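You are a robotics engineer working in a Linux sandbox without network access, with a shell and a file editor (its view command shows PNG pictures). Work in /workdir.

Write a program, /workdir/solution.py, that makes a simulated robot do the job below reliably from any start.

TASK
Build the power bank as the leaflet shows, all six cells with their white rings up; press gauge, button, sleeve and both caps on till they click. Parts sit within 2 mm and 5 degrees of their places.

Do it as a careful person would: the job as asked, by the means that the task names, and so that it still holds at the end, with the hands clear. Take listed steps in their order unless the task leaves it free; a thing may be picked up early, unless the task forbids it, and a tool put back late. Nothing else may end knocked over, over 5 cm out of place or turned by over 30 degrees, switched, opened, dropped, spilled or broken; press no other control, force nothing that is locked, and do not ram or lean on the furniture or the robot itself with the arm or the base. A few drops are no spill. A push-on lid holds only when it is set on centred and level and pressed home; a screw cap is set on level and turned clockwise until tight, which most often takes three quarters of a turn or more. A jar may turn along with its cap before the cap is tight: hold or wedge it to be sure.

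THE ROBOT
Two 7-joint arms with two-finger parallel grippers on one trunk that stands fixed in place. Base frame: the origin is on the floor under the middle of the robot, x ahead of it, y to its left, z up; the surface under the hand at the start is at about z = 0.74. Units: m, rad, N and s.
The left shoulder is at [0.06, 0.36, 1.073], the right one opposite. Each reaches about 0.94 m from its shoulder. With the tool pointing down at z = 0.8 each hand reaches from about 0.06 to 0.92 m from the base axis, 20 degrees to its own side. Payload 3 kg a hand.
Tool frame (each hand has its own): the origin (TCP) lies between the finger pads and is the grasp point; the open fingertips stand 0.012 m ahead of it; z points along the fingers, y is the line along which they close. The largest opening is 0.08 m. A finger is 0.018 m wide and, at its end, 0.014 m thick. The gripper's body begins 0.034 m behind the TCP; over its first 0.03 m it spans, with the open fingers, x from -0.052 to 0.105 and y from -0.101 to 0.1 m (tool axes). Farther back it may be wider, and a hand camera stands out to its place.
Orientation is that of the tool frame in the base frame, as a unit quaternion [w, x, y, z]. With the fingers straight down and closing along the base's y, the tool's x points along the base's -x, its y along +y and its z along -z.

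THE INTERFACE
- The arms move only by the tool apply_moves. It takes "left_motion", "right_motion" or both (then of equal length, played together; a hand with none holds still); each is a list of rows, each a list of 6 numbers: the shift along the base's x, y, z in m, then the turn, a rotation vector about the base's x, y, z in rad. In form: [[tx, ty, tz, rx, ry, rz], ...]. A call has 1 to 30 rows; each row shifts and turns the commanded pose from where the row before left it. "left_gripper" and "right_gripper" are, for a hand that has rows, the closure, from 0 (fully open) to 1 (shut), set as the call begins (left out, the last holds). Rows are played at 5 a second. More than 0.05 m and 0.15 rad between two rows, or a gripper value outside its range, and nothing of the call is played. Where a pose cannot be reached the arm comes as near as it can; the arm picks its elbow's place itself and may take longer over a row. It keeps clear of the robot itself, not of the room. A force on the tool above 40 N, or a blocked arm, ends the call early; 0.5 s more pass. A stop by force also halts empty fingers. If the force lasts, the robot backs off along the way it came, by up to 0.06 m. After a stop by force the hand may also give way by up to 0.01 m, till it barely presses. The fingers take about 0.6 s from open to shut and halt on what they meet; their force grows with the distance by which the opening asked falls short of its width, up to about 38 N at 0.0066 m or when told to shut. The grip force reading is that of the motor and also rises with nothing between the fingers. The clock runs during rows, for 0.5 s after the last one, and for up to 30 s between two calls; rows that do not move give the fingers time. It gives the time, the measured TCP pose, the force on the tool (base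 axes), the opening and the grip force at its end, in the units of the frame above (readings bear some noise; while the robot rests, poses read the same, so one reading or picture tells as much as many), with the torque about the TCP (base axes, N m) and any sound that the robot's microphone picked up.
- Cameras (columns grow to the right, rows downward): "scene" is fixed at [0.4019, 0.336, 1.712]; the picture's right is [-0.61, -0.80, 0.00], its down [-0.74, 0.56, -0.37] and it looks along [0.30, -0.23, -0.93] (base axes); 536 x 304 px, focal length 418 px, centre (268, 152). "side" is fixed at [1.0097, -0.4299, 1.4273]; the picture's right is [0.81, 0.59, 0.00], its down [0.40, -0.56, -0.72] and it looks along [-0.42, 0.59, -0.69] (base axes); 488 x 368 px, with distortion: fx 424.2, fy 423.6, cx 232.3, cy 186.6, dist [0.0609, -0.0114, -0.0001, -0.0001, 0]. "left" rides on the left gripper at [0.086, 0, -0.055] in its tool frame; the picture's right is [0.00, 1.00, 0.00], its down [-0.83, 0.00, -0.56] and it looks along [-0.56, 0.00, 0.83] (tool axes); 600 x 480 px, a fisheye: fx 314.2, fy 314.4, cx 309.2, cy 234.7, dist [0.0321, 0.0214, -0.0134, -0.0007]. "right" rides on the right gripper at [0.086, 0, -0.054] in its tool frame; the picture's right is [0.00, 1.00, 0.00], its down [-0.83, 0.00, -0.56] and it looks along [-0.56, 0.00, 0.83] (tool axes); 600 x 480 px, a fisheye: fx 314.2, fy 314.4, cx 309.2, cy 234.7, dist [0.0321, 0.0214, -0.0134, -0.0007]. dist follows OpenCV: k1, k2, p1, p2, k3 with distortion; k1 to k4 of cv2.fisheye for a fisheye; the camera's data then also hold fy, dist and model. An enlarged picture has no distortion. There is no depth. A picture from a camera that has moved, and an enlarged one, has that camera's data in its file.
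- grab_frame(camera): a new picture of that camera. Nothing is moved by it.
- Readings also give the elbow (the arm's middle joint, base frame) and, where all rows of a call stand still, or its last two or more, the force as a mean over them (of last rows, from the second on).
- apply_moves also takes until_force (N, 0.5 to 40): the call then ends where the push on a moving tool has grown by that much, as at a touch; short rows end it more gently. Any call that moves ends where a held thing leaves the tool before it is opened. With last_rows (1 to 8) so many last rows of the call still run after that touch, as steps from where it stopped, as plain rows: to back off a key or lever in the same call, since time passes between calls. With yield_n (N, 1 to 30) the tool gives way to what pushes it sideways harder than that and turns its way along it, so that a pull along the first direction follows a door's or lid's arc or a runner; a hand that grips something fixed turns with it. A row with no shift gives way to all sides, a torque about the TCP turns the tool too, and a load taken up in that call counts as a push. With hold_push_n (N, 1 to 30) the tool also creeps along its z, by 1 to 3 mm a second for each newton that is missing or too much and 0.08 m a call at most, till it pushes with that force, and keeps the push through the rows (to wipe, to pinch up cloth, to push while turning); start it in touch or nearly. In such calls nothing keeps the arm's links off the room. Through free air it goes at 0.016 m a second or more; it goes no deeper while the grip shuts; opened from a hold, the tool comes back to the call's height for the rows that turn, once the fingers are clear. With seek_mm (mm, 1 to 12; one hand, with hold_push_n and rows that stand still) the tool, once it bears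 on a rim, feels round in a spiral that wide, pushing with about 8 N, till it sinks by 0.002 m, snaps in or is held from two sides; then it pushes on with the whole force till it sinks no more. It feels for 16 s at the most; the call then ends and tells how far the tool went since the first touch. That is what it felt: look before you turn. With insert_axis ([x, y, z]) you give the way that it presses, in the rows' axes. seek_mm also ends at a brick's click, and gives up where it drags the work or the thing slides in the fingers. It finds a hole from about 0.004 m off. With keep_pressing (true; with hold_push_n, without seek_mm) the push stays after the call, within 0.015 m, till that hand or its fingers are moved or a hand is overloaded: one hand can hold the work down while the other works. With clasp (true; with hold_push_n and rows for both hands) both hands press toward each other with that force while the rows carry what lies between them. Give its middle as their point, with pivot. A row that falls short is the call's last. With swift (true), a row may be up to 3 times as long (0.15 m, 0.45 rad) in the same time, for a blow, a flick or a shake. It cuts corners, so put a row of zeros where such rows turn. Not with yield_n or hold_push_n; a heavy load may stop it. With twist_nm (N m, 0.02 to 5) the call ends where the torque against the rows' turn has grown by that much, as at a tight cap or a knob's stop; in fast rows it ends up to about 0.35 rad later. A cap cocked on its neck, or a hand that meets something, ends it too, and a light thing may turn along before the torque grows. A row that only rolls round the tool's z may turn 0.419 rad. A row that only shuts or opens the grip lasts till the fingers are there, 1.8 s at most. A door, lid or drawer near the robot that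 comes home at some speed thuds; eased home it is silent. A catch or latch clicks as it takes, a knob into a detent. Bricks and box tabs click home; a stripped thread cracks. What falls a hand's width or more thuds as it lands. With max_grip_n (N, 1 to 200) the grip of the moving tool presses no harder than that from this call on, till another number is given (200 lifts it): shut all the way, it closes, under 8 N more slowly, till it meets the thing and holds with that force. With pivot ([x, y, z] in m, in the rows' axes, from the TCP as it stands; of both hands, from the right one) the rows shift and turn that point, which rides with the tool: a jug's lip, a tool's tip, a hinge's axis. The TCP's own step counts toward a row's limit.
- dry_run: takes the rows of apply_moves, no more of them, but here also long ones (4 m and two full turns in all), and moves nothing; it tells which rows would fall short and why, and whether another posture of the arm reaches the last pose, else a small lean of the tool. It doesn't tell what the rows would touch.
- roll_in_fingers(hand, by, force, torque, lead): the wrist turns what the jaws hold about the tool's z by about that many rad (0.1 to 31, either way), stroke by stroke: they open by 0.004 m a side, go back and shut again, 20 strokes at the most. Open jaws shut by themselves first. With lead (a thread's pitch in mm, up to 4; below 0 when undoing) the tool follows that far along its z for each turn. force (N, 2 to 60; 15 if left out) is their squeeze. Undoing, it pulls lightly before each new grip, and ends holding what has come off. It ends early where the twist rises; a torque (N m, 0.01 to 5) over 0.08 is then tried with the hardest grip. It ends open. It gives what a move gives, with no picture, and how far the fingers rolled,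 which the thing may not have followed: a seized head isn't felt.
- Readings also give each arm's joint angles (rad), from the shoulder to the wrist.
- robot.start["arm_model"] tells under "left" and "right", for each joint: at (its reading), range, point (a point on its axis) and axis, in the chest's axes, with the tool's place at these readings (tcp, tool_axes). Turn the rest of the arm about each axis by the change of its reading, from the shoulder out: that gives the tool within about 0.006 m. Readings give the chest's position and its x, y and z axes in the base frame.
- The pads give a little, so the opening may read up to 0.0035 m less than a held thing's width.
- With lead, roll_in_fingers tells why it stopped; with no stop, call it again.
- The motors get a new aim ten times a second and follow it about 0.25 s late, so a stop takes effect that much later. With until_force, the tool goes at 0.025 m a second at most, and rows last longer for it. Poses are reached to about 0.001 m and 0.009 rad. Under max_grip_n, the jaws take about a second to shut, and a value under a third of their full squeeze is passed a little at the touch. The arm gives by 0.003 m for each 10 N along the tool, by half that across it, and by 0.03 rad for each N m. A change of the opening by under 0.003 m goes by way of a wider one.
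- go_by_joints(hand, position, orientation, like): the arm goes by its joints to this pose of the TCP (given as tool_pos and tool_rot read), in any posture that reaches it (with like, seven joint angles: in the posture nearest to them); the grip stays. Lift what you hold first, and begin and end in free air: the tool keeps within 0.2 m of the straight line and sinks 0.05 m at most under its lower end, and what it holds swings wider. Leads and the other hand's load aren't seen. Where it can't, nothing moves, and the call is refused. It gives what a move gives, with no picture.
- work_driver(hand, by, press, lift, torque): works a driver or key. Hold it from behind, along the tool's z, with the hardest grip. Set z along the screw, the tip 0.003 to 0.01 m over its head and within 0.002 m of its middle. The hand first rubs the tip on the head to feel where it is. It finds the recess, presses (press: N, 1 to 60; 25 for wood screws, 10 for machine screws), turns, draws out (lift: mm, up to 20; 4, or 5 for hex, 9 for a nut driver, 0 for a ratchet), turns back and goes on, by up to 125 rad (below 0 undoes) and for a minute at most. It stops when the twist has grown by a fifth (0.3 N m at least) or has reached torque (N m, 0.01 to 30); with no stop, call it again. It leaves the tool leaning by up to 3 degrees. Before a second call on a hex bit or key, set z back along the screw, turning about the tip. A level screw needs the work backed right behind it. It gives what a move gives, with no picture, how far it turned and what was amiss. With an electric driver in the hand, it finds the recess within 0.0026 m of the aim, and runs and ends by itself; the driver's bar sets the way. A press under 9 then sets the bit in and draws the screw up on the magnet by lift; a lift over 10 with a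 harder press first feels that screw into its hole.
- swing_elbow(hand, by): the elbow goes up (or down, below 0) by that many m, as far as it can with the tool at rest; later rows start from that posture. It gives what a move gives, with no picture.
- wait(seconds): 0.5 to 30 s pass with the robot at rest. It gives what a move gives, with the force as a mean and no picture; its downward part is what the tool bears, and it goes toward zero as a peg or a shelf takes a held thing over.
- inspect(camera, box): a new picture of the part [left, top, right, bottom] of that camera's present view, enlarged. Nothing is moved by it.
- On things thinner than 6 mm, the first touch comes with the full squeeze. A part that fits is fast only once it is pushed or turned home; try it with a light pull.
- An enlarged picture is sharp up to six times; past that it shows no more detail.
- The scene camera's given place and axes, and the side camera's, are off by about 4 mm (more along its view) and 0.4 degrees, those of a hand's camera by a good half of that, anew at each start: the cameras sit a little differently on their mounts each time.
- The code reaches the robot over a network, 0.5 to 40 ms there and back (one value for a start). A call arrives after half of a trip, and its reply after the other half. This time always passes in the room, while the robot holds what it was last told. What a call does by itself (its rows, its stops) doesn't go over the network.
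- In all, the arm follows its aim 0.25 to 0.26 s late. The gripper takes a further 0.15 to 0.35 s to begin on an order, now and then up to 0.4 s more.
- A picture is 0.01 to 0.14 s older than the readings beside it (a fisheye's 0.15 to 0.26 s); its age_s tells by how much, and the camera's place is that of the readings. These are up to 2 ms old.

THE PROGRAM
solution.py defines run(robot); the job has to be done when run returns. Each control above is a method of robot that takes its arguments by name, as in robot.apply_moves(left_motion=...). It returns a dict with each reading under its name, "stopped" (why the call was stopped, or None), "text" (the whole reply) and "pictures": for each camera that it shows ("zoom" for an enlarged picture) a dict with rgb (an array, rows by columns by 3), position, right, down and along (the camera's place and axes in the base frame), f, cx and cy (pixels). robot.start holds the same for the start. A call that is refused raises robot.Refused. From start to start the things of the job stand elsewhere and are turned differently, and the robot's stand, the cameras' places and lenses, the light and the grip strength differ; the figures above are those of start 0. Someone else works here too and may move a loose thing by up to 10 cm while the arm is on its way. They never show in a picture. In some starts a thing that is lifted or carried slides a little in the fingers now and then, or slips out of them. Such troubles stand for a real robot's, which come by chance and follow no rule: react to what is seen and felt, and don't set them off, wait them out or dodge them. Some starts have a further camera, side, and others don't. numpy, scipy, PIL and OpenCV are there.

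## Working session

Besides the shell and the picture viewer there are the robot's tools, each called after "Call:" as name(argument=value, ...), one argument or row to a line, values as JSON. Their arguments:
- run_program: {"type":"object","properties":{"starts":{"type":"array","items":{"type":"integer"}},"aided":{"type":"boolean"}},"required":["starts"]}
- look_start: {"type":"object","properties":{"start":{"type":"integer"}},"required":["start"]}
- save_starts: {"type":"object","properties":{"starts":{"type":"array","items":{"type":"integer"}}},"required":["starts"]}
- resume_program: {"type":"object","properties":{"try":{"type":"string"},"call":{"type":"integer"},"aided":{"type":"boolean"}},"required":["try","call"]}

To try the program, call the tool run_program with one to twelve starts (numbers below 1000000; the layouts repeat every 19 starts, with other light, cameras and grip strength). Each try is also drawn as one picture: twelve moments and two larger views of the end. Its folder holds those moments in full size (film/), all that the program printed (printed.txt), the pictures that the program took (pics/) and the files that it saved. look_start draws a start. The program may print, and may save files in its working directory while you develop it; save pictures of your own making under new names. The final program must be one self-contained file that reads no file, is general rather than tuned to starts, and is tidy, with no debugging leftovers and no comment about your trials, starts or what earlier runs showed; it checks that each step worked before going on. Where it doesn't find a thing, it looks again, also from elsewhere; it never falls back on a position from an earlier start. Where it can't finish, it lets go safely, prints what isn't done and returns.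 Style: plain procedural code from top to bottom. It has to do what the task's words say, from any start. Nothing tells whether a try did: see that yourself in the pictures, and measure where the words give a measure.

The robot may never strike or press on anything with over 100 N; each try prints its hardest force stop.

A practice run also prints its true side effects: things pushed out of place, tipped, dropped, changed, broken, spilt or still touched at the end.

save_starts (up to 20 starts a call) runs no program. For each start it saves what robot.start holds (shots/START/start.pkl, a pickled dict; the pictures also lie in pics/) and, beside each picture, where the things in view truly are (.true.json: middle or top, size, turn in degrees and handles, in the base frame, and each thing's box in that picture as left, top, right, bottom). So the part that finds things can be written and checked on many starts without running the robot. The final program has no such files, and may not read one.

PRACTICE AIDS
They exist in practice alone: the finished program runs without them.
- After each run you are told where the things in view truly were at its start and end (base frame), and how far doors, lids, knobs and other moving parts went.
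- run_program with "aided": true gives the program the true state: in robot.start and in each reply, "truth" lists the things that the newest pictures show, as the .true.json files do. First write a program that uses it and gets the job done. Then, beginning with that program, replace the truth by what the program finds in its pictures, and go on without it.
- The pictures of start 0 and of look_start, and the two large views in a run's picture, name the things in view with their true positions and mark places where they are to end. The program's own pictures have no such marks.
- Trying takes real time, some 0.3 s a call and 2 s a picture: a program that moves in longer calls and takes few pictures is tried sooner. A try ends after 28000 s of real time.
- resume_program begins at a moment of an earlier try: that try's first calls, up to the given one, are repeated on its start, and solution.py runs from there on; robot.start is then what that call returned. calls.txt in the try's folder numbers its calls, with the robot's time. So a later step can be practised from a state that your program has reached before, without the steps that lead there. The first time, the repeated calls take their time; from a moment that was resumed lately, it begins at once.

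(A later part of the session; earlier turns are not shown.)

```bash
cd /workdir && ls && ls src dev && wc -l src/* dev/*.py && cat src/p1_geometry.py src/p2_shapes.py
```

```text
__pycache__
build.sh
dev
pics
runs
shots
solution.py
src
start0
dev:
c1.py
d2.py
d3.py
d4.py
d5.py
dims.py
e1.py
e10.py
e11.py
e12.py
e13.py
e14.py
e2.py
e3.py
e4.py
e5.py
e6.py
e7.py
e8.py
e9.py
f1.py
hooks.py
lay.py
lib.py
m1.py
m2.py
meas.py
mont.py
mounts.pkl
o1.py
t1.py
t2.py
t3.py
t4.py
t5.py
t6.py
t7.py
v1.py
v2.py
x1.py
xlib.py

src:
p1_geometry.py
p2_shapes.py
p3_arms.py
p4_fit.py
p5_find.py
    97 src/p1_geometry.py
   195 src/p2_shapes.py
   149 src/p3_arms.py
   241 src/p4_fit.py
   201 src/p5_find.py
    35 dev/c1.py
    19 dev/d2.py
    11 dev/d3.py
    10 dev/d4.py
    20 dev/d5.py
    43 dev/dims.py
    17 dev/e1.py
    23 dev/e10.py
    14 dev/e11.py
    26 dev/e12.py
    26 dev/e13.py
    41 dev/e14.py
    39 dev/e2.py
    23 dev/e3.py
    12 dev/e4.py
    26 dev/e5.py
    18 dev/e6.py
    17 dev/e7.py
    15 dev/e8.py
     8 dev/e9.py
    25 dev/f1.py
    21 dev/hooks.py
     7 dev/lay.py
    24 dev/lib.py
    18 dev/m1.py
    32 dev/m2.py
    78 dev/meas.py
    14 dev/mont.py
    13 dev/o1.py
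    18 dev/t1.py
     7 dev/t2.py
    23 dev/t3.py
     6 dev/t4.py
    19 dev/t5.py
    39 dev/t6.py
     7 dev/t7.py
     6 dev/v1.py
    12 dev/v2.py
   110 dev/x1.py
    57 dev/xlib.py
  1862 total
"""Builds the power bank of the leaflet with the two arms and their hand cameras.

Lengths are in metres, except in the tables of shapes, which are in millimetres.
Poses are 4 x 4 matrices in the base frame. A part's own frame has its origin in the
middle of its underside, x across it, y along it and z up.
"""
import cv2
import numpy as np
from scipy.spatial.transform import Rotation

MM = 0.001
TABLE_Z = 0.74
HANDS = ("left", "right")
UP = np.array([0.0, 0.0, 1.0])
DOWN = np.diag([-1.0, 1.0, -1.0])
RANDOM = np.random.default_rng(1)

STATE = {}


class Trouble(Exception):
    """A step didn't work; the caller may look again and repeat it."""


# ---------------------------------------------------------------- poses

def turn(vector):
    return Rotation.from_rotvec(vector).as_matrix()


def yawed(angle):
    c, s = np.cos(angle), np.sin(angle)
    return np.array([[c, -s, 0.0], [s, c, 0.0], [0.0, 0.0, 1.0]])


def rotvec(matrix):
    return Rotation.from_matrix(matrix).as_rotvec()


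def pose(position=(0, 0, 0), rotation=np.eye(3)):
    result = np.eye(4)
    result[:3, :3] = rotation
    result[:3, 3] = position
    return result


def inverse(frame):
    return pose(-frame[:3, 3] @ frame[:3, :3], frame[:3, :3].T)


def into(frame, points):
    """Points of the base frame, given in that frame."""
    return (points - frame[:3, 3]) @ frame[:3, :3]


def out_of(frame, points):
    """Points of that frame, given in the base frame."""
    return points @ frame[:3, :3].T + frame[:3, 3]


def shifted(frame, offset):
    return pose(frame[:3, 3] + offset, frame[:3, :3])


def norm(vectors):
    return np.linalg.norm(vectors, axis=-1)


def unit(vectors):
    return vectors / np.maximum(norm(vectors), 1e-12)[..., None]


def wrapped(angle):
    return (angle + np.pi) % (2 * np.pi) - np.pi


def swing(start, end):
    """The shortest rotation, as a vector, that takes one direction into another."""
    axis = np.cross(start, end)
    if norm(axis) < 1e-9:
        axis = np.cross(start, [0.6, 0.8, 0.0]) * 1e-9
    return unit(axis) * np.arctan2(norm(axis), start @ end)


def tilt_of(frame):
    return np.arccos(np.clip(frame[2, 2], -1, 1))


def yaw_of(frame):
    level = turn(swing(frame[:3, 2], UP)) @ frame[:3, :3]
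    return np.arctan2(level[1, 0], level[0, 0])


def grid(*axes):
    return np.stack(np.meshgrid(*axes, indexing="ij"), -1).reshape(-1, len(axes))


# ---------------------------------------------------------------- the shapes of the parts

def slab(width, length, radius, bottom, top, colour, at=(0, 0)):
    """A prism with rounded corners. One without a colour is cut out of those before it."""
    return (*at, width, length, radius, bottom, top, colour)


def disc(diameter, bottom, top, colour, at=(0, 0)):
    return slab(diameter, diameter, diameter / 2, bottom, top, colour, at)


CELL_PLACES = grid([-10.5, 10.5], [-21.0, 0.0, 21.0])
PIN_PLACES = grid([0.0], [-10.5, 10.5])
SWITCH_PLACE, PORT_PLACE = (0, -23), (0, 23)

SLABS = {
    "foot": [slab(52.2, 73.2, 6, 0, 4, "black"), slab(48, 69, 4, 4, 10, "black"), slab(44.7, 65.7, 2.3, 3, 10, None)],
    "green": [slab(44, 65, 2.2, 0, 1.6, "green")] + [disc(10, 1.6, 1.9, "metal", at) for at in CELL_PLACES],
    "grey": [slab(44, 65, 2.2, 0, 11.6, "grey")] + [disc(18.9, 1.6, 11.6, None, at) for at in CELL_PLACES]
            + [disc(12, 0, 1.6, None, at) for at in CELL_PLACES],
    "cell": [disc(17, 0, 0.8, "purple"), disc(18.3, 0.8, 64.1, "purple"), disc(14, 64.1, 64.6, "white"),
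             disc(7.8, 64.6, 64.9, "metal")],
    "red": [slab(44, 65, 2.2, 0, 9.6, "red")] + [disc(18.8, 0, 8, None, at) for at in CELL_PLACES]
           + [disc(12, 8, 9.6, None, at) for at in CELL_PLACES] + [disc(2.9, 9.6, 15.2, "red", at) for at in PIN_PLACES],
    "yellow": [slab(43, 64, 2.2, 0, 1.1, "yellow")] + [slab(8, 54, 0, 1.1, 1.2, "metal", (x, 0)) for x in (-10.5, 10.5)]
              + [disc(3.8, 0, 1.1, None, at) for at in PIN_PLACES],
    "blue": [slab(43, 64, 2.2, 0, 1.6, "blue"), slab(29.2, 15.2, 0, 1.6, 3.6, "black"), slab(26.7, 12.7, 0, 1.6, 3.6, None),
             slab(15.4, 8, 0, 1.6, 12.7, "metal", PORT_PLACE), slab(12.8, 5.4, 0, 1.6, 12.7, None, PORT_PLACE),
             slab(6, 6, 0, 1.6, 4.6, "metal", SWITCH_PLACE), disc(3.4, 4.6, 6.2, "black", SWITCH_PLACE),
             slab(7, 7, 0, 1.6, 5.1, "black", (-14, -23))] + [disc(3.8, 0, 1.6, None, at) for at in PIN_PLACES],
    "gauge": [slab(26, 12, 0.5, 0, 10, "white"), slab(25, 11, 0, 9.8, 10, "black")]
             + [slab(3.6, 5, 0, 9.8, 10, "metal", (x, 0)) for x in (-8.1, -2.7, 2.7, 8.1)],
    "button": [disc(10.3, 0.2, 3.8, "orange"), disc(10, 3.8, 9.8, "orange"), disc(8.7, 9.8, 10.6, "orange")],
    "sleeve": [slab(52.3, 73.3, 6.2, 0, 80, "teal"), slab(48.75, 69.85, 3.8, 0, 80, None)],
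    "top cap": [slab(48, 69, 4, 0, 4, "black"), slab(52.2, 73.2, 6, 4, 7, "black"), disc(11.4, 0, 7, None, SWITCH_PLACE),
                slab(27.4, 13.4, 1, 0, 7, None), slab(16.7, 9.3, 1, 0, 7, None, PORT_PLACE)],
    "dust cap": [slab(12, 4.8, 0.5, 0, 6.5, "white"), slab(19, 12, 2.7, 6.5, 9, "white"),
                 slab(12, 4, 1.3, 9, 17.2, "white")],
    "tray": [slab(256, 230, 6, 0, 5, "white")],
    "pocket": [slab(25, 25, 4, 0, 13, "white"), slab(19.2, 19.2, 1, 0, 13, None)],
    "pad": [slab(31.5, 52, 1, 0, 9, "pink")],
    "holder": [slab(19, 11.6, 1, 0, 10, "pink"), slab(13, 5.7, 0, 0, 10, None)],
    "leaflet": [slab(424, 320, 0, 0, 4, "white")],
}
COLOURS = ["air", "black", "grey", "white", "metal", "table", "green", "purple", "red", "yellow", "blue", "orange",
           "teal", "pink"]
SHAPES = {}
FINGER_EDGES = [[(8.85, 9.37, -5.82), (8.73, 9.34, 8.08)], [(8.85, 1, -5.82), (8.85, 8, -5.82)],
                [(-8.54, 1, -5.97), (-8.54, 8, -5.97)], [(8.85, 7.95, -6.21), (-8.75, 7.81, -6.37)],
                [(8.31, 1, 9.67), (8.31, 9, 9.67)]]


def outline(piece, spacing):
    """Points round a slab, with the outward normal at each."""
    x, y, width, length, radius = piece[:5]
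    corners = np.array([(1, 1), (-1, 1), (-1, -1), (1, -1)]) * [width / 2 - radius, length / 2 - radius]
    points, normals = [], []
    for quarter in range(4):
        count = int(round(radius * np.pi / 2 / spacing + (0.5 if radius > 1 else 0)))
        angles = (quarter + (np.arange(count) + 0.5) / max(count, 1)) * np.pi / 2
        side = corners[(quarter + 1) % 4] - corners[quarter]
        steps = int(round(norm(side) / spacing))
        angles = np.r_[angles, np.full(steps, (quarter + 1) * np.pi / 2)]
        along = np.r_[np.zeros(count), (np.arange(steps) + 0.5) / max(steps, 1)]
        normals.append(np.c_[np.cos(angles), np.sin(angles)])
        points.append(corners[quarter] + radius * normals[-1] + along[:, None] * side)
    return np.vstack(points) + [x, y], np.vstack(normals)


def stuff(shape, points):
    """The number of the colour of what lies at these points of a shape's own frame; 0 for air."""
    layers = shape["layers"]
    column = np.clip(((points[..., 0] + shape["half"][0]) / shape["pitch"] + 1).astype(int), 0, layers.shape[1] - 1)
    row = np.clip(((points[..., 1] + shape["half"][1]) / shape["pitch"] + 1).astype(int), 0, layers.shape[2] - 1)
    return layers[np.searchsorted(shape["levels"], points[..., 2]), column, row]


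def build_layers(pieces):
    sizes = np.array([piece[:7] for piece in pieces], float)
    half = (np.abs(sizes[:, :2]) + sizes[:, 2:4] / 2).max(0)
    levels, pitch = np.unique(sizes[:, 5:7]), max(0.1, half.max() / 400)
    xs, ys = [(np.arange(int(2 * side / pitch) + 4) - 0.5) * pitch - side for side in half]
    layers = np.zeros((len(levels) + 1, len(xs), len(ys)), np.uint8)
    for x, y, width, length, radius, bottom, top, colour in pieces:
        beyond_x = np.maximum(np.abs(xs - x) - width / 2 + radius, 0)[:, None]
        beyond_y = np.maximum(np.abs(ys - y) - length / 2 + radius, 0)[None]
        within = np.hypot(beyond_x, beyond_y) <= radius
        for layer in layers[np.searchsorted(levels, bottom) + 1:np.searchsorted(levels, top) + 1]:
            layer[within] = COLOURS.index(colour or "air")
    return {"layers": layers, "levels": levels * MM, "pitch": pitch * MM, "half": half * MM, "height": levels[-1] * MM}


def build_rims(shape, pieces, spacing):
    """Points on the level edges: their places, their directions, and the way into the air from each.

    A direction is the longer the better its kind of edge can be seen.
    """
    rims = []
    for piece in pieces:
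        points, normals = outline(piece, spacing)
        for z in piece[5:7]:
            place = np.c_[points, np.full(len(points), z)] * MM
            ways = np.array([np.c_[normals * out, np.full(len(points), up)] for out in (-1, 1) for up in (-1, 1)])
            around = stuff(shape, place + ways * [2 * shape["pitch"], 2 * shape["pitch"], 0.05 * MM])
            level = (around[0] == around[2]) & (around[1] == around[3])
            upright = (around[0] == around[1]) & (around[2] == around[3])
            airy = around == 0
            keep = airy.any(0) & ~level & ~upright
            plain = (airy.sum(0) == 1) & ((around == around.max(0)) | airy).all(0)
            trust = np.where(plain, 0.15, np.where(airy[1] & airy[3], 1.0, 0.4))[:, None]
            rims.append(np.stack([place, trust * np.c_[-normals[:, 1], normals[:, 0], np.zeros(len(points))],
                                  unit((ways * airy[..., None]).sum(0))], 1)[keep])
    return np.vstack(rims)


def build_skin(shape, pieces, spacing):
    """Points spread over the faces: their places, their normals and their colours."""
    xs, ys = [np.linspace(-side, side, 2 * max(2, int(2 * side / spacing)) + 1)[1::2] for side in shape["half"] / MM]
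    places = [grid(xs, ys, shape["levels"] / MM)]
    normals = [np.tile(UP, (len(places[0]), 1))]
    for piece in pieces:
        points, ways = outline(piece, spacing)
        for z in np.linspace(*piece[5:7], 2 * round((piece[6] - piece[5]) / spacing + 0.2) + 1)[1::2]:
            places.append(np.c_[points, np.full(len(points), z)])
            normals.append(np.c_[ways, np.zeros(len(points))])
    places, normals = np.vstack(places) * MM, np.vstack(normals)
    step = normals * [2 * shape["pitch"], 2 * shape["pitch"], 0.05 * MM]
    behind, ahead = stuff(shape, places - step), stuff(shape, places + step)
    keep = (behind == 0) != (ahead == 0)
    return places[keep], (normals * np.where(ahead == 0, 1, -1)[:, None])[keep], np.maximum(behind, ahead)[keep]


def build_posts(pieces, spacing):
    """The rounded upright corners, which show as edges where the line of sight grazes them."""
    posts = []
    for x, y, width, length, radius, bottom, top, colour in pieces:
        heights = np.linspace(bottom, top, 2 * int((top - bottom) / spacing) + 1)[1::2]
        quarters = [(0, 0)] if width == length == 2 * radius else [(1, 1), (-1, 1), (-1, -1), (1, -1)]
        if colour and top - bottom > 2.5:
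            posts += [[(x + a * (width / 2 - radius)) * MM, (y + b * (length / 2 - radius)) * MM, z * MM,
                       radius * MM, a, b, side] for a, b in quarters for z in heights for side in (-1, 1)]
    return np.array(posts).reshape(-1, 7)


def build_shape(pieces):
    shape = build_layers(pieces)
    spacing = max(shape["half"].max() * 2, shape["height"]) / MM / 40
    shape["rims"] = build_rims(shape, pieces, spacing)
    shape["posts"] = build_posts(pieces, spacing)
    shape["skin"], shape["normals"], shape["colours"] = build_skin(shape, pieces, 2 * spacing)
    shape["cloud"] = np.vstack([build_rims(shape, pieces, 2.5)[:, 0], build_skin(shape, pieces, max(3.5, spacing))[0]])
    shape["corners"] = grid([-1, 1], [-1, 1], [0, 1]) * [*shape["half"], shape["height"]]
    shape["middle"] = shape["corners"].mean(0)
    shape["radius"] = norm(shape["corners"][0] - shape["middle"])
    return shape


def new_thing(name, frame, pieces=None):
    if pieces is None and name not in SHAPES:
        SHAPES[name] = build_shape(SLABS[name])
    return {"name": name, "pose": frame, "shape": SHAPES[name] if pieces is None else build_shape(pieces)}


def middle(thing):
    return out_of(thing["pose"], thing["shape"]["middle"])


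def corners(thing):
    return out_of(thing["pose"], thing["shape"]["corners"])


def cloud(thing):
    return out_of(thing["pose"], thing["shape"]["cloud"])


def gripper_boxes(gap):
    """The gripper as boxes in the tool frame, each as its low and its high corner; y counts both ways."""
    side = gap / 2 / MM
    return MM * np.array([[(-9, side, -8), (9, side + 14, 12)], [(-10.5, side, -20), (10.5, side + 20, -8)],
                          [(-10.5, side, -36), (10.5, side + 26, -20)], [(-24, -1, -42), (24, 102, -34)],
                          [(-33, -1, -110), (33, 103, -42)], [(-54, -1, -90), (-24, 18, -44)],
                          [(24, -1, -110), (112, 18, -46)], [(-48, -1, -260), (48, 48, -90)]])


def box_distance(boxes, points):
    """How far points of the tool frame lie outside the nearest of these boxes; below zero within one."""
    x, y, z = points[..., 0], np.abs(points[..., 1]), points[..., 2]
    nearest = np.full(x.shape, np.inf)
    for low, high in boxes:
        beyond = np.maximum(np.maximum(np.maximum(low[0] - x, x - high[0]), np.maximum(low[1] - y, y - high[1])),
                            np.maximum(low[2] - z, z - high[2]))
        nearest = np.minimum(nearest, beyond)
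    return nearest
```

```bash
cd /workdir && cat src/p3_arms.py src/p4_fit.py
```

```text
# ---------------------------------------------------------------- the arms

SHOULDER = {"left": np.array([0.06, 0.36, 1.073]), "right": np.array([0.06, -0.36, 1.073])}
SIDE = {"left": 1.0, "right": -1.0}
HOME = {hand: pose([0.40, SIDE[hand] * 0.45, 1.02], DOWN) for hand in HANDS}
UPPER_ARM, FOREARM = 0.3266, 0.3928
STILL = [0.0] * 6


def other(hand):
    return "right" if hand == "left" else "left"


def reading(hand, name):
    return np.array(STATE["reply"][f"{hand}_{name}"])


def tool(hand):
    w, x, y, z = reading(hand, "tool_rot")
    return pose(reading(hand, "tool_pos"), Rotation.from_quat([x, y, z, w]).as_matrix())


def arm_shape(hand, frames):
    """For tool poses: the wrist's place, the forearm's direction, and whether they are in reach."""
    along, ahead = frames[..., :3, 2], -frames[..., :3, 0]
    flange = frames[..., :3, 3] - 0.207 * along
    wrist = flange
    for _ in range(5):
        span = wrist - SHOULDER[hand]
        distance, out = norm(span), unit(span)
        above = unit(UP - out * out[..., 2:])
        cosine = (FOREARM ** 2 + distance ** 2 - UPPER_ARM ** 2) / (2 * FOREARM * distance)
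        dip = (np.arccos(np.clip(cosine, -1, 1)) + 0.2116)[..., None]
        forearm = out * np.cos(dip) - above * np.sin(dip)
        bend = np.sum(forearm * along, -1)
        across = unit(forearm - along * bend[..., None])
        wrist = flange - 0.088 * across
    roll = -SIDE[hand] * np.arctan2(np.sum(np.cross(across, ahead) * along, -1), np.sum(across * ahead, -1))
    roll = wrapped(roll + 0.785)
    distance = norm(wrist - SHOULDER[hand])
    fine = (distance < 0.714) & (distance > 0.3) & (np.abs(roll) < 2.62) & (bend < 0.97) & (bend > -0.8)
    return wrist, forearm, fine


def tool_angles(hand, frame):
    """The tool's lean from straight down, and its yaw counted the way the last joint has to turn."""
    lean = swing(-UP, frame[:3, 2])
    level = turn(-lean) @ frame[:3, :3] @ DOWN
    out = frame[:3, 3] - SHOULDER[hand]
    middle = np.arctan2(out[1], out[0]) - SIDE[hand] * 0.785
    return lean, middle + wrapped(np.arctan2(level[1, 0], level[0, 0]) - middle)


def between(hand, start, goal, stride=0.04, twist=0.14):
    """Tool poses that lead from one pose to another, the last one included."""
    (lean0, yaw0), (lean1, yaw1) = tool_angles(hand, start), tool_angles(hand, goal)
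    shift = goal[:3, 3] - start[:3, 3]
    count = int(np.ceil(max(norm(shift) / stride, (abs(yaw1 - yaw0) + norm(lean1 - lean0)) / twist, 1)))
    return [pose(start[:3, 3] + part * shift,
                 turn(lean0 + part * (lean1 - lean0)) @ yawed(yaw0 + part * (yaw1 - yaw0)) @ DOWN)
            for part in np.arange(1, count + 1) / count]


def rows_through(start, frames):
    rows = []
    for frame in frames:
        rows.append(np.r_[frame[:3, 3] - start[:3, 3], rotvec(frame[:3, :3] @ start[:3, :3].T)])
        start = frame
    return rows


def send(hand, rows, opening=None, **options):
    """Plays rows and keeps track of the pose that the arm was last told to take."""
    if opening is not None:
        options[f"{hand}_gripper"] = float(np.clip(1 - opening / 0.08, 0, 1))
    options[f"{hand}_motion"] = [[float(value) for value in row] for row in rows]
    reply = STATE["reply"] = STATE["robot"].apply_moves(**options)
    now, aims = tool(hand), [STATE["aim"][hand]]
    for row in np.repeat(np.array(rows) / 10, 10, 0):
        aims.append(pose(aims[-1][:3, 3] + row[:3], turn(row[3:]) @ aims[-1][:3, :3]))
    aim = min(aims[::-1], key=lambda each: norm(each[:3, 3] - now[:3, 3])) if reply["stopped"] else aims[-1]
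    shift, twist = now[:3, 3] - aim[:3, 3], rotvec(now[:3, :3] @ aim[:3, :3].T)
    weight = 1.0 if norm(shift) > 5 * MM or norm(twist) > 0.04 or "hold_push_n" in options else 0.25
    STATE["aim"][hand] = pose(aim[:3, 3] + weight * shift, turn(weight * twist) @ aim[:3, :3])
    return reply


def move(hand, goals, stride=0.04, rest=1, opening=None, **options):
    """Goes through the poses and checks that the tool got to the last."""
    frames = [STATE["aim"][hand]]
    for goal in goals:
        frames += between(hand, frames[-1], goal, stride)
    rows = rows_through(frames[0], frames[1:]) + [STILL] * rest
    for first in range(0, len(rows), 30):
        reply = send(hand, rows[first:first + 30], opening, **options)
        opening = None
        if reply["stopped"]:
            raise Trouble(f"the {hand} arm was stopped: {reply['stopped']}")
    miss = inverse(goals[-1]) @ tool(hand)
    if norm(miss[:3, 3]) > 6 * MM or norm(rotvec(miss[:3, :3])) > 0.05:
        raise Trouble(f"the {hand} arm fell short")


# ---------------------------------------------------------------- the cameras

def camera_frame(picture):
    axes = np.array([picture["right"], picture["down"], picture["along"]]).T
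    return pose(picture["position"], Rotation.from_matrix(axes).as_matrix())


def lens_pixels(hand, frame, points):
    """Where points lie in the whole picture of a hand camera with the tool at that pose."""
    lens = STATE["lens"][hand]
    local = into(frame @ STATE["mount"][hand], points)
    radius = np.maximum(norm(local[:, :2]), 1e-9)
    angle = np.arctan2(radius, local[:, 2])
    if lens.get("model") == "fisheye":
        spread = angle * (1 + sum(k * angle ** (2 * i + 2) for i, k in enumerate(lens["dist"])))
    else:
        spread = np.tan(np.minimum(angle, 1.4))
    return [lens["cx"], lens["cy"]] + lens["f"] * local[:, :2] * (spread / radius)[:, None]


def shoot(hand, points):
    """An enlarged picture of the region of these points, or None if it is out of view."""
    pixels = lens_pixels(hand, tool(hand), points)
    size = STATE["lens"][hand]["rgb"].shape[1::-1]
    low, high = pixels.min(0), pixels.max(0)
    grow = np.maximum(100 - (high - low), 0) / 2
    low, high = np.maximum(low - grow, 0), np.minimum(high + grow, size)
    if (high - low).min() < 30:
        return None
    box = [int(value) for value in np.r_[low, high]]
    picture = STATE["robot"].inspect(camera=hand, box=box)["pictures"]["zoom"]
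    return {"rgb": picture["rgb"], "f": picture["f"], "centre": np.array([picture["cx"], picture["cy"]]),
            "hand": hand, "gap": float(reading(hand, "finger_gap")),
            "tool": camera_frame(picture) @ inverse(STATE["given_mount"][hand])}


def begin(robot):
    STATE.clear()
    STATE.update(robot=robot, reply=robot.start, aim={}, lens={}, mount={}, given_mount={}, white={})
    for hand in HANDS:
        picture = robot.start["pictures"].get(hand) or robot.grab_frame(camera=hand)["pictures"][hand]
        STATE["aim"][hand] = tool(hand)
        STATE["lens"][hand] = picture
        STATE["mount"][hand] = STATE["given_mount"][hand] = inverse(tool(hand)) @ camera_frame(picture)


# ---------------------------------------------------------------- fitting shapes to pictures

RAY_STEPS = 0.5 - 0.5 * np.cos(np.pi * (np.arange(72) + 0.7) / 72.4)
EDGE_BINS = np.arange(-9, 10)
EDGE_KERNEL = np.exp(-0.5 * ((EDGE_BINS[2:-2, None] - np.arange(-40, 41) / 4) / 1.1) ** 2).astype(np.float32)
EDGE_MIX = np.array([[1 / 3, 1 / 3, 1 / 3], [1.2, -1.2, 0], [0.7, 0.7, -1.4]], np.float32).T
LOOSE = np.array([10 * MM, 10 * MM, 5 * MM, 0.2, 0.2, 0.3])


HUES = {"table": (166, 40, 0.06), "green": (178, 16, 0.24), "purple": (-70, 24, 0.11), "red": (33, 14, 0.38),
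        "yellow": (82, 12, 0.36), "blue": (-112, 17, 0.27), "orange": (62, 13, 0.33), "teal": (-150, 18, 0.22),
        "pink": (10, 15, 0.14)}
CHROMA = np.array([[1, -1, 0] / np.sqrt(2), [1, 1, -2] / np.sqrt(6)], np.float32).T


def colour_table():
    """How much each colour looks like each of COLOURS, by its two chroma values and its brightness."""
    a, b, light = grid(np.arange(-96, 97) / 64, np.arange(-96, 97) / 64, np.arange(-12, 4) / 4).T
    hue, depth = np.arctan2(b, a), np.hypot(a, b)
    plain = 1 / (1 + (depth / 0.14) ** 4)
    looks = {"air": np.ones(len(a)), "black": plain * np.clip(-light / 0.9, 0.3, 1), "metal": 0.5 + plain / 2,
             "grey": plain * np.clip(-light / 0.3, 0.4, 1), "white": np.clip(1.7 + light, 0, 1) / (1 + (depth / 0.08) ** 4)}
    for name, (centre, width, least) in HUES.items():
        looks[name] = np.exp(-(wrapped(hue - np.radians(centre)) / np.radians(width)) ** 4) * depth ** 4 / (depth ** 4 + least ** 4)
    looks["table"] = looks["table"] * (1 - looks["green"]) * np.clip(2.2 + light, 0, 1)
    return (255 * np.array([looks[name] for name in COLOURS])).astype(np.uint8)


LOOKS = colour_table()


def colour_codes(view, colours):
    """The columns of LOOKS for colours of this view."""
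    if "light" not in view:
        view["light"] = np.log(np.quantile(view["rgb"][::8, ::8, 1], 0.9) + 10)
    logs = np.log(colours) - STATE["white"].get(view["hand"], 0)
    chroma = np.clip(logs @ CHROMA * 64 + 96.5, 0, 192).astype(int)
    return (chroma[..., 0] * 193 + chroma[..., 1]) * 16 + np.clip((logs.mean(-1) - view["light"]) * 4 + 12.5, 0, 15).astype(int)


def camera_of(view):
    return view["tool"] @ STATE["mount"][view["hand"]]


def pixels_of(view, points):
    local = into(camera_of(view), points)
    return view["centre"] + view["f"] * local[..., :2] / np.maximum(local[..., 2:], 1e-3)


def framed(view, pixels):
    return ((pixels > 3) & (pixels < np.array(view["rgb"].shape[1::-1]) - 4)).all(-1)


def sample(view, pixels, level=0):
    """The picture's colours at these pixels, a little above zero, from a copy halved that many times."""
    if "pyramid" not in view:
        view["pyramid"] = [cv2.GaussianBlur((view["rgb"].astype(np.uint16) + 10) * 128, (0, 0), 0.8)]
    while len(view["pyramid"]) <= level:
        view["pyramid"].append(cv2.pyrDown(view["pyramid"][-1]))
    where = (pixels / 2 ** level).astype(np.float32).reshape(len(pixels), -1, 2)
    found = cv2.remap(view["pyramid"][level], where, None, cv2.INTER_LINEAR, borderMode=cv2.BORDER_REPLICATE)
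    return found.reshape(*pixels.shape[:-1], 3).astype(np.float32) / 128


def first_met(thing, eye, points, reach=1.0):
    """The colour that each line from the eye meets first in the thing, going that many times as far as its point."""
    start = into(thing["pose"], eye)
    spans = into(thing["pose"], points) - start + 1e-12
    ends = (thing["shape"]["corners"][[0, -1], None] - start) / spans
    enter, leave = np.maximum(ends.min(0).max(1), 0), np.minimum(ends.max(0).min(1), reach)
    near, met = enter < leave, np.zeros(len(points), int)
    parts = enter[near, None] + (leave - enter)[near, None] * RAY_STEPS
    found = stuff(thing["shape"], start + parts[..., None] * spans[near, None])
    met[near] = found[np.arange(len(found)), np.argmax(found > 0, 1)]
    return met


def in_sight(view, points, things):
    """Which points lie within the picture, hidden neither by the things nor by the fingers."""
    seen = framed(view, pixels_of(view, points))
    for thing in things:
        if seen.any():
            seen[seen] = first_met(thing, camera_of(view)[:3, 3], points[seen]) == 0
    eye = STATE["mount"][view["hand"]][:3, 3]
    local = into(view["tool"], points[seen])
    depths = np.minimum(np.arange(1, 28) * 5 * MM, norm(local - eye)[:, None])
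    rays = eye + depths[..., None] * unit(local - eye)[:, None]
    seen[seen] = (box_distance(gripper_boxes(view["gap"])[:4], rays) > 0.7 * MM).all(1)
    return seen


def finger_marks(view):
    ends = np.array(FINGER_EDGES) * MM + [0, view["gap"] / 2, 0]
    ends = np.vstack([ends, ends * [1, -1, 1]])
    marks = np.array([(start + part * (end - start), unit(end - start))
                      for start, end in ends for part in np.linspace(0.1, 0.9, 20)])
    return marks[framed(view, pixels_of(view, marks[:, 0]))]


def edge_marks_from(thing, eye):
    """The thing's edge points as seen from there, with their directions and the ways into the air, in its own frame."""
    posts = thing["shape"]["posts"]
    to_eye = into(thing["pose"], eye)[:2] - posts[:, :2]
    graze = np.arccos(np.minimum(posts[:, 3] / norm(to_eye), 1))
    angles = np.arctan2(to_eye[:, 1], to_eye[:, 0]) + posts[:, 6] * graze
    ways = np.c_[np.cos(angles), np.sin(angles), np.zeros(len(posts))]
    upright = np.stack([posts[:, :3] + posts[:, 3:4] * ways, np.tile(UP, (len(posts), 1)), ways], 1)
    return np.vstack([thing["shape"]["rims"], upright[(ways[:, :2] * posts[:, 4:6] >= 0).all(1) & (graze > 0.3)]])


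def edge_marks(thing, view, others=(), every=1):
    """The visible edge points of a thing and their directions, in its own frame."""
    if thing["name"] == "fingers":
        return finger_marks(view)
    marks = edge_marks_from(thing, camera_of(view)[:3, 3])[::every]
    lifted = out_of(thing["pose"], marks[:, 0] + 2.5 * thing["shape"]["pitch"] * marks[:, 2])
    return marks[in_sight(view, lifted, [thing] + [each for each in others if each is not thing]), :2]


def edge_lines(frame, marks, view):
    """For edge marks: their places in the camera's frame, their pixels and the normals of their edges there."""
    relative = inverse(camera_of(view)) @ frame
    local, along = out_of(relative, marks[:, 0]), marks[:, 1] @ relative[:3, :3].T
    flat = local[:, :2] / local[:, 2:]
    runs = unit(along[:, :2] - flat * along[:, 2:])
    return local, view["centre"] + view["f"] * flat, np.c_[-runs[:, 1], runs[:, 0]]


def edge_sides(thing, marks, view):
    """The colours that should show on the two sides of each marked edge; 0 where the thing itself doesn't show."""
    if thing["name"] == "fingers":
        return np.zeros((2, len(marks)), int)
    local, _, normals = edge_lines(thing["pose"], marks, view)
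    step = np.c_[normals, np.zeros(len(marks))] * np.maximum(0.4 * MM, 1.5 * local[:, 2:] / view["f"])
    camera = camera_of(view)
    return np.array([first_met(thing, camera[:3, 3], out_of(camera, local + side * step), 3) for side in (-1, 1)])


def side_match(codes, sides):
    """How well the colours on both sides of each place of a profile fit those that should show there."""
    match = 1.0
    for way, own, beyond in ((-1, *sides), (1, *sides[::-1])):
        foreign = (own == 0) & (beyond >= COLOURS.index("green"))
        looks = np.where(foreign[:, None], 255 - LOOKS[beyond[:, None], codes], LOOKS[own[:, None], codes]) / 255
        near, far = [looks[:, np.clip(np.arange(2, len(EDGE_BINS) - 2) + way * bins, 0, len(EDGE_BINS) - 1)] for bins in (2, 4)]
        match = match * (0.3 + 0.7 * np.maximum(near, 0.8 * far))
    return match


def edge_peaks(thing, marks, sides, view, step):
    """Looks across each marked edge in steps of that length for the picture's edges.

    Gives their strengths, their places in steps, and how many steps each mark moves with the thing's pose.
    """
    local, pixels, normals = edge_lines(thing["pose"], marks, view)
    stride = np.maximum(step * view["f"] / local[:, 2], 0.6)
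    level = int(np.clip(np.log2(np.median(stride) / 0.8), 0, 4))
    profile = sample(view, pixels[:, None] + EDGE_BINS[:, None] * (normals * stride[:, None])[:, None], level)
    slope = norm((profile[:, 2:] - profile[:, :-2]) / profile.mean(1, keepdims=True) @ EDGE_MIX)
    before, at, after = slope[:, :-2], slope[:, 1:-1], slope[:, 2:]
    contrast = norm(np.log(profile[:, 3:-1] / profile[:, 1:-3]) @ EDGE_MIX)
    strengths = ((at > before) & (at >= after)) * np.clip(np.sqrt(contrast) / 0.35 - 0.4, 0, 1.6)
    strengths *= side_match(colour_codes(view, profile), sides)
    places = EDGE_BINS[2:-2] + np.clip(0.5 * (before - after) / np.minimum(before - 2 * at + after, -1e-6), -0.5, 0.5)
    camera = camera_of(view)
    gradient = np.c_[normals, -np.sum(normals * local[:, :2], 1) / local[:, 2]] @ camera[:3, :3].T
    rates = np.c_[gradient, np.cross(out_of(camera, local) - middle(thing), gradient)]
    return strengths, places, norm(marks[:, 1:2]), rates * (view["f"] / local[:, 2] / stride)[:, None]


def best_change(strengths, places, trust, rates, prior, expected, tries):
    """The change of pose that lays the marks on the strongest edges, sought from several beginnings."""
    support, pull = strengths @ EDGE_KERNEL, (strengths * places) @ EDGE_KERNEL
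    share, each = trust[:, 0] * min(1, 150 / trust.sum()), np.arange(len(rates))
    spread = np.linalg.cholesky(np.linalg.inv(rates.T @ rates / len(rates) + 4 * prior))
    changes = RANDOM.normal(size=(tries, 6)) * np.linspace(0, 1.6, tries)[:, None] @ spread.T
    products = (rates[:, :, None] * rates[:, None]).reshape(-1, 36)
    for _ in range(7):
        bins = np.clip(changes @ rates.T * 4 + 40.5, 0, 80).astype(int)
        found = support[each, bins]
        weights = share * found / (found + 0.5)
        certainty = (weights @ products).reshape(-1, 6, 6)
        target = (weights * pull[each, bins] / (found + 1e-9)) @ rates + prior @ expected
        changes = np.linalg.solve(certainty + prior, target[..., None])[..., 0]
    strain = np.sum((changes - expected) @ prior * (changes - expected), 1) / 2
    best = np.argmax(found @ share - strain)
    return changes[best], float(np.minimum(found[best], 1) @ share / share.sum())


def nudge(thing, change):
    centre, rotation = middle(thing), turn(change[3:])
    thing["pose"] = pose(centre + change[:3] - rotation @ centre, rotation) @ thing["pose"]


def refine(thing, views, radii, others=(), slack=LOOSE, axes=np.eye(3), every=1, tries=40):
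    """Fits the thing's pose to the pictures and gives the share of its visible edges that they confirm.

    Each radius (mm) is one round of search. The slack tells how far the pose may be off, along and about the axes.
    """
    prior = np.kron(np.eye(2), axes.T) / np.array(slack)[:, None]
    moved, score = np.zeros(6), 0.0
    for number, radius in enumerate(radii):
        if number % 2 == 0:
            sights = [(edge_marks(thing, view, others, every), view) for view in views]
            sights = [(marks, edge_sides(thing, marks, view), view) for marks, view in sights if len(marks) * every >= 12]
        if not sights:
            return 0.0
        peaks = [np.vstack(each) for each in
                 zip(*[edge_peaks(thing, *sight, radius * MM / 6) for sight in sights])]
        change, score = best_change(*peaks, prior.T @ prior, -moved, tries)
        nudge(thing, change)
        moved += change
    return score


def colour_match(thing, views, others=()):
    """The share of the thing's visible faces that show their own colour in the pictures."""
    shape, looks = thing["shape"], [[0]]
    points = out_of(thing["pose"], shape["skin"] + 2.5 * shape["pitch"] * shape["normals"])
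    for view in views:
        facing = np.sum(shape["normals"] @ thing["pose"][:3, :3].T * unit(camera_of(view)[:3, 3] - points), 1) > 0.3
        facing[facing] = in_sight(view, points[facing], [thing] + [each for each in others if each is not thing])
        if facing.any():
            looks.append(LOOKS[shape["colours"][facing], colour_codes(view, sample(view, pixels_of(view, points[facing])))])
    return np.concatenate(looks).mean() / 255


def fit_mount(hand, views):
    """Corrects the camera's mount by where it sees the open fingers."""
    fingers = {"name": "fingers", "pose": np.eye(4), "shape": {"middle": np.zeros(3)}}
    views = [dict(view, tool=np.eye(4), gap=0.08) for view in views]
    score = refine(fingers, views, (7, 5, 3, 1.5, 0.7, 0.4), slack=[2.5 * MM] * 3 + [0.003] * 3, tries=150)
    STATE["mount"][hand] = inverse(fingers["pose"]) @ STATE["mount"][hand]
    return score


def calibrate(hand):
    return fit_mount(hand, [shoot(hand, out_of(tool(hand), grid([-12, 12], [34 * side, 58 * side], [-9, 14]) * MM))
                            for side in (-1, 1)])
```

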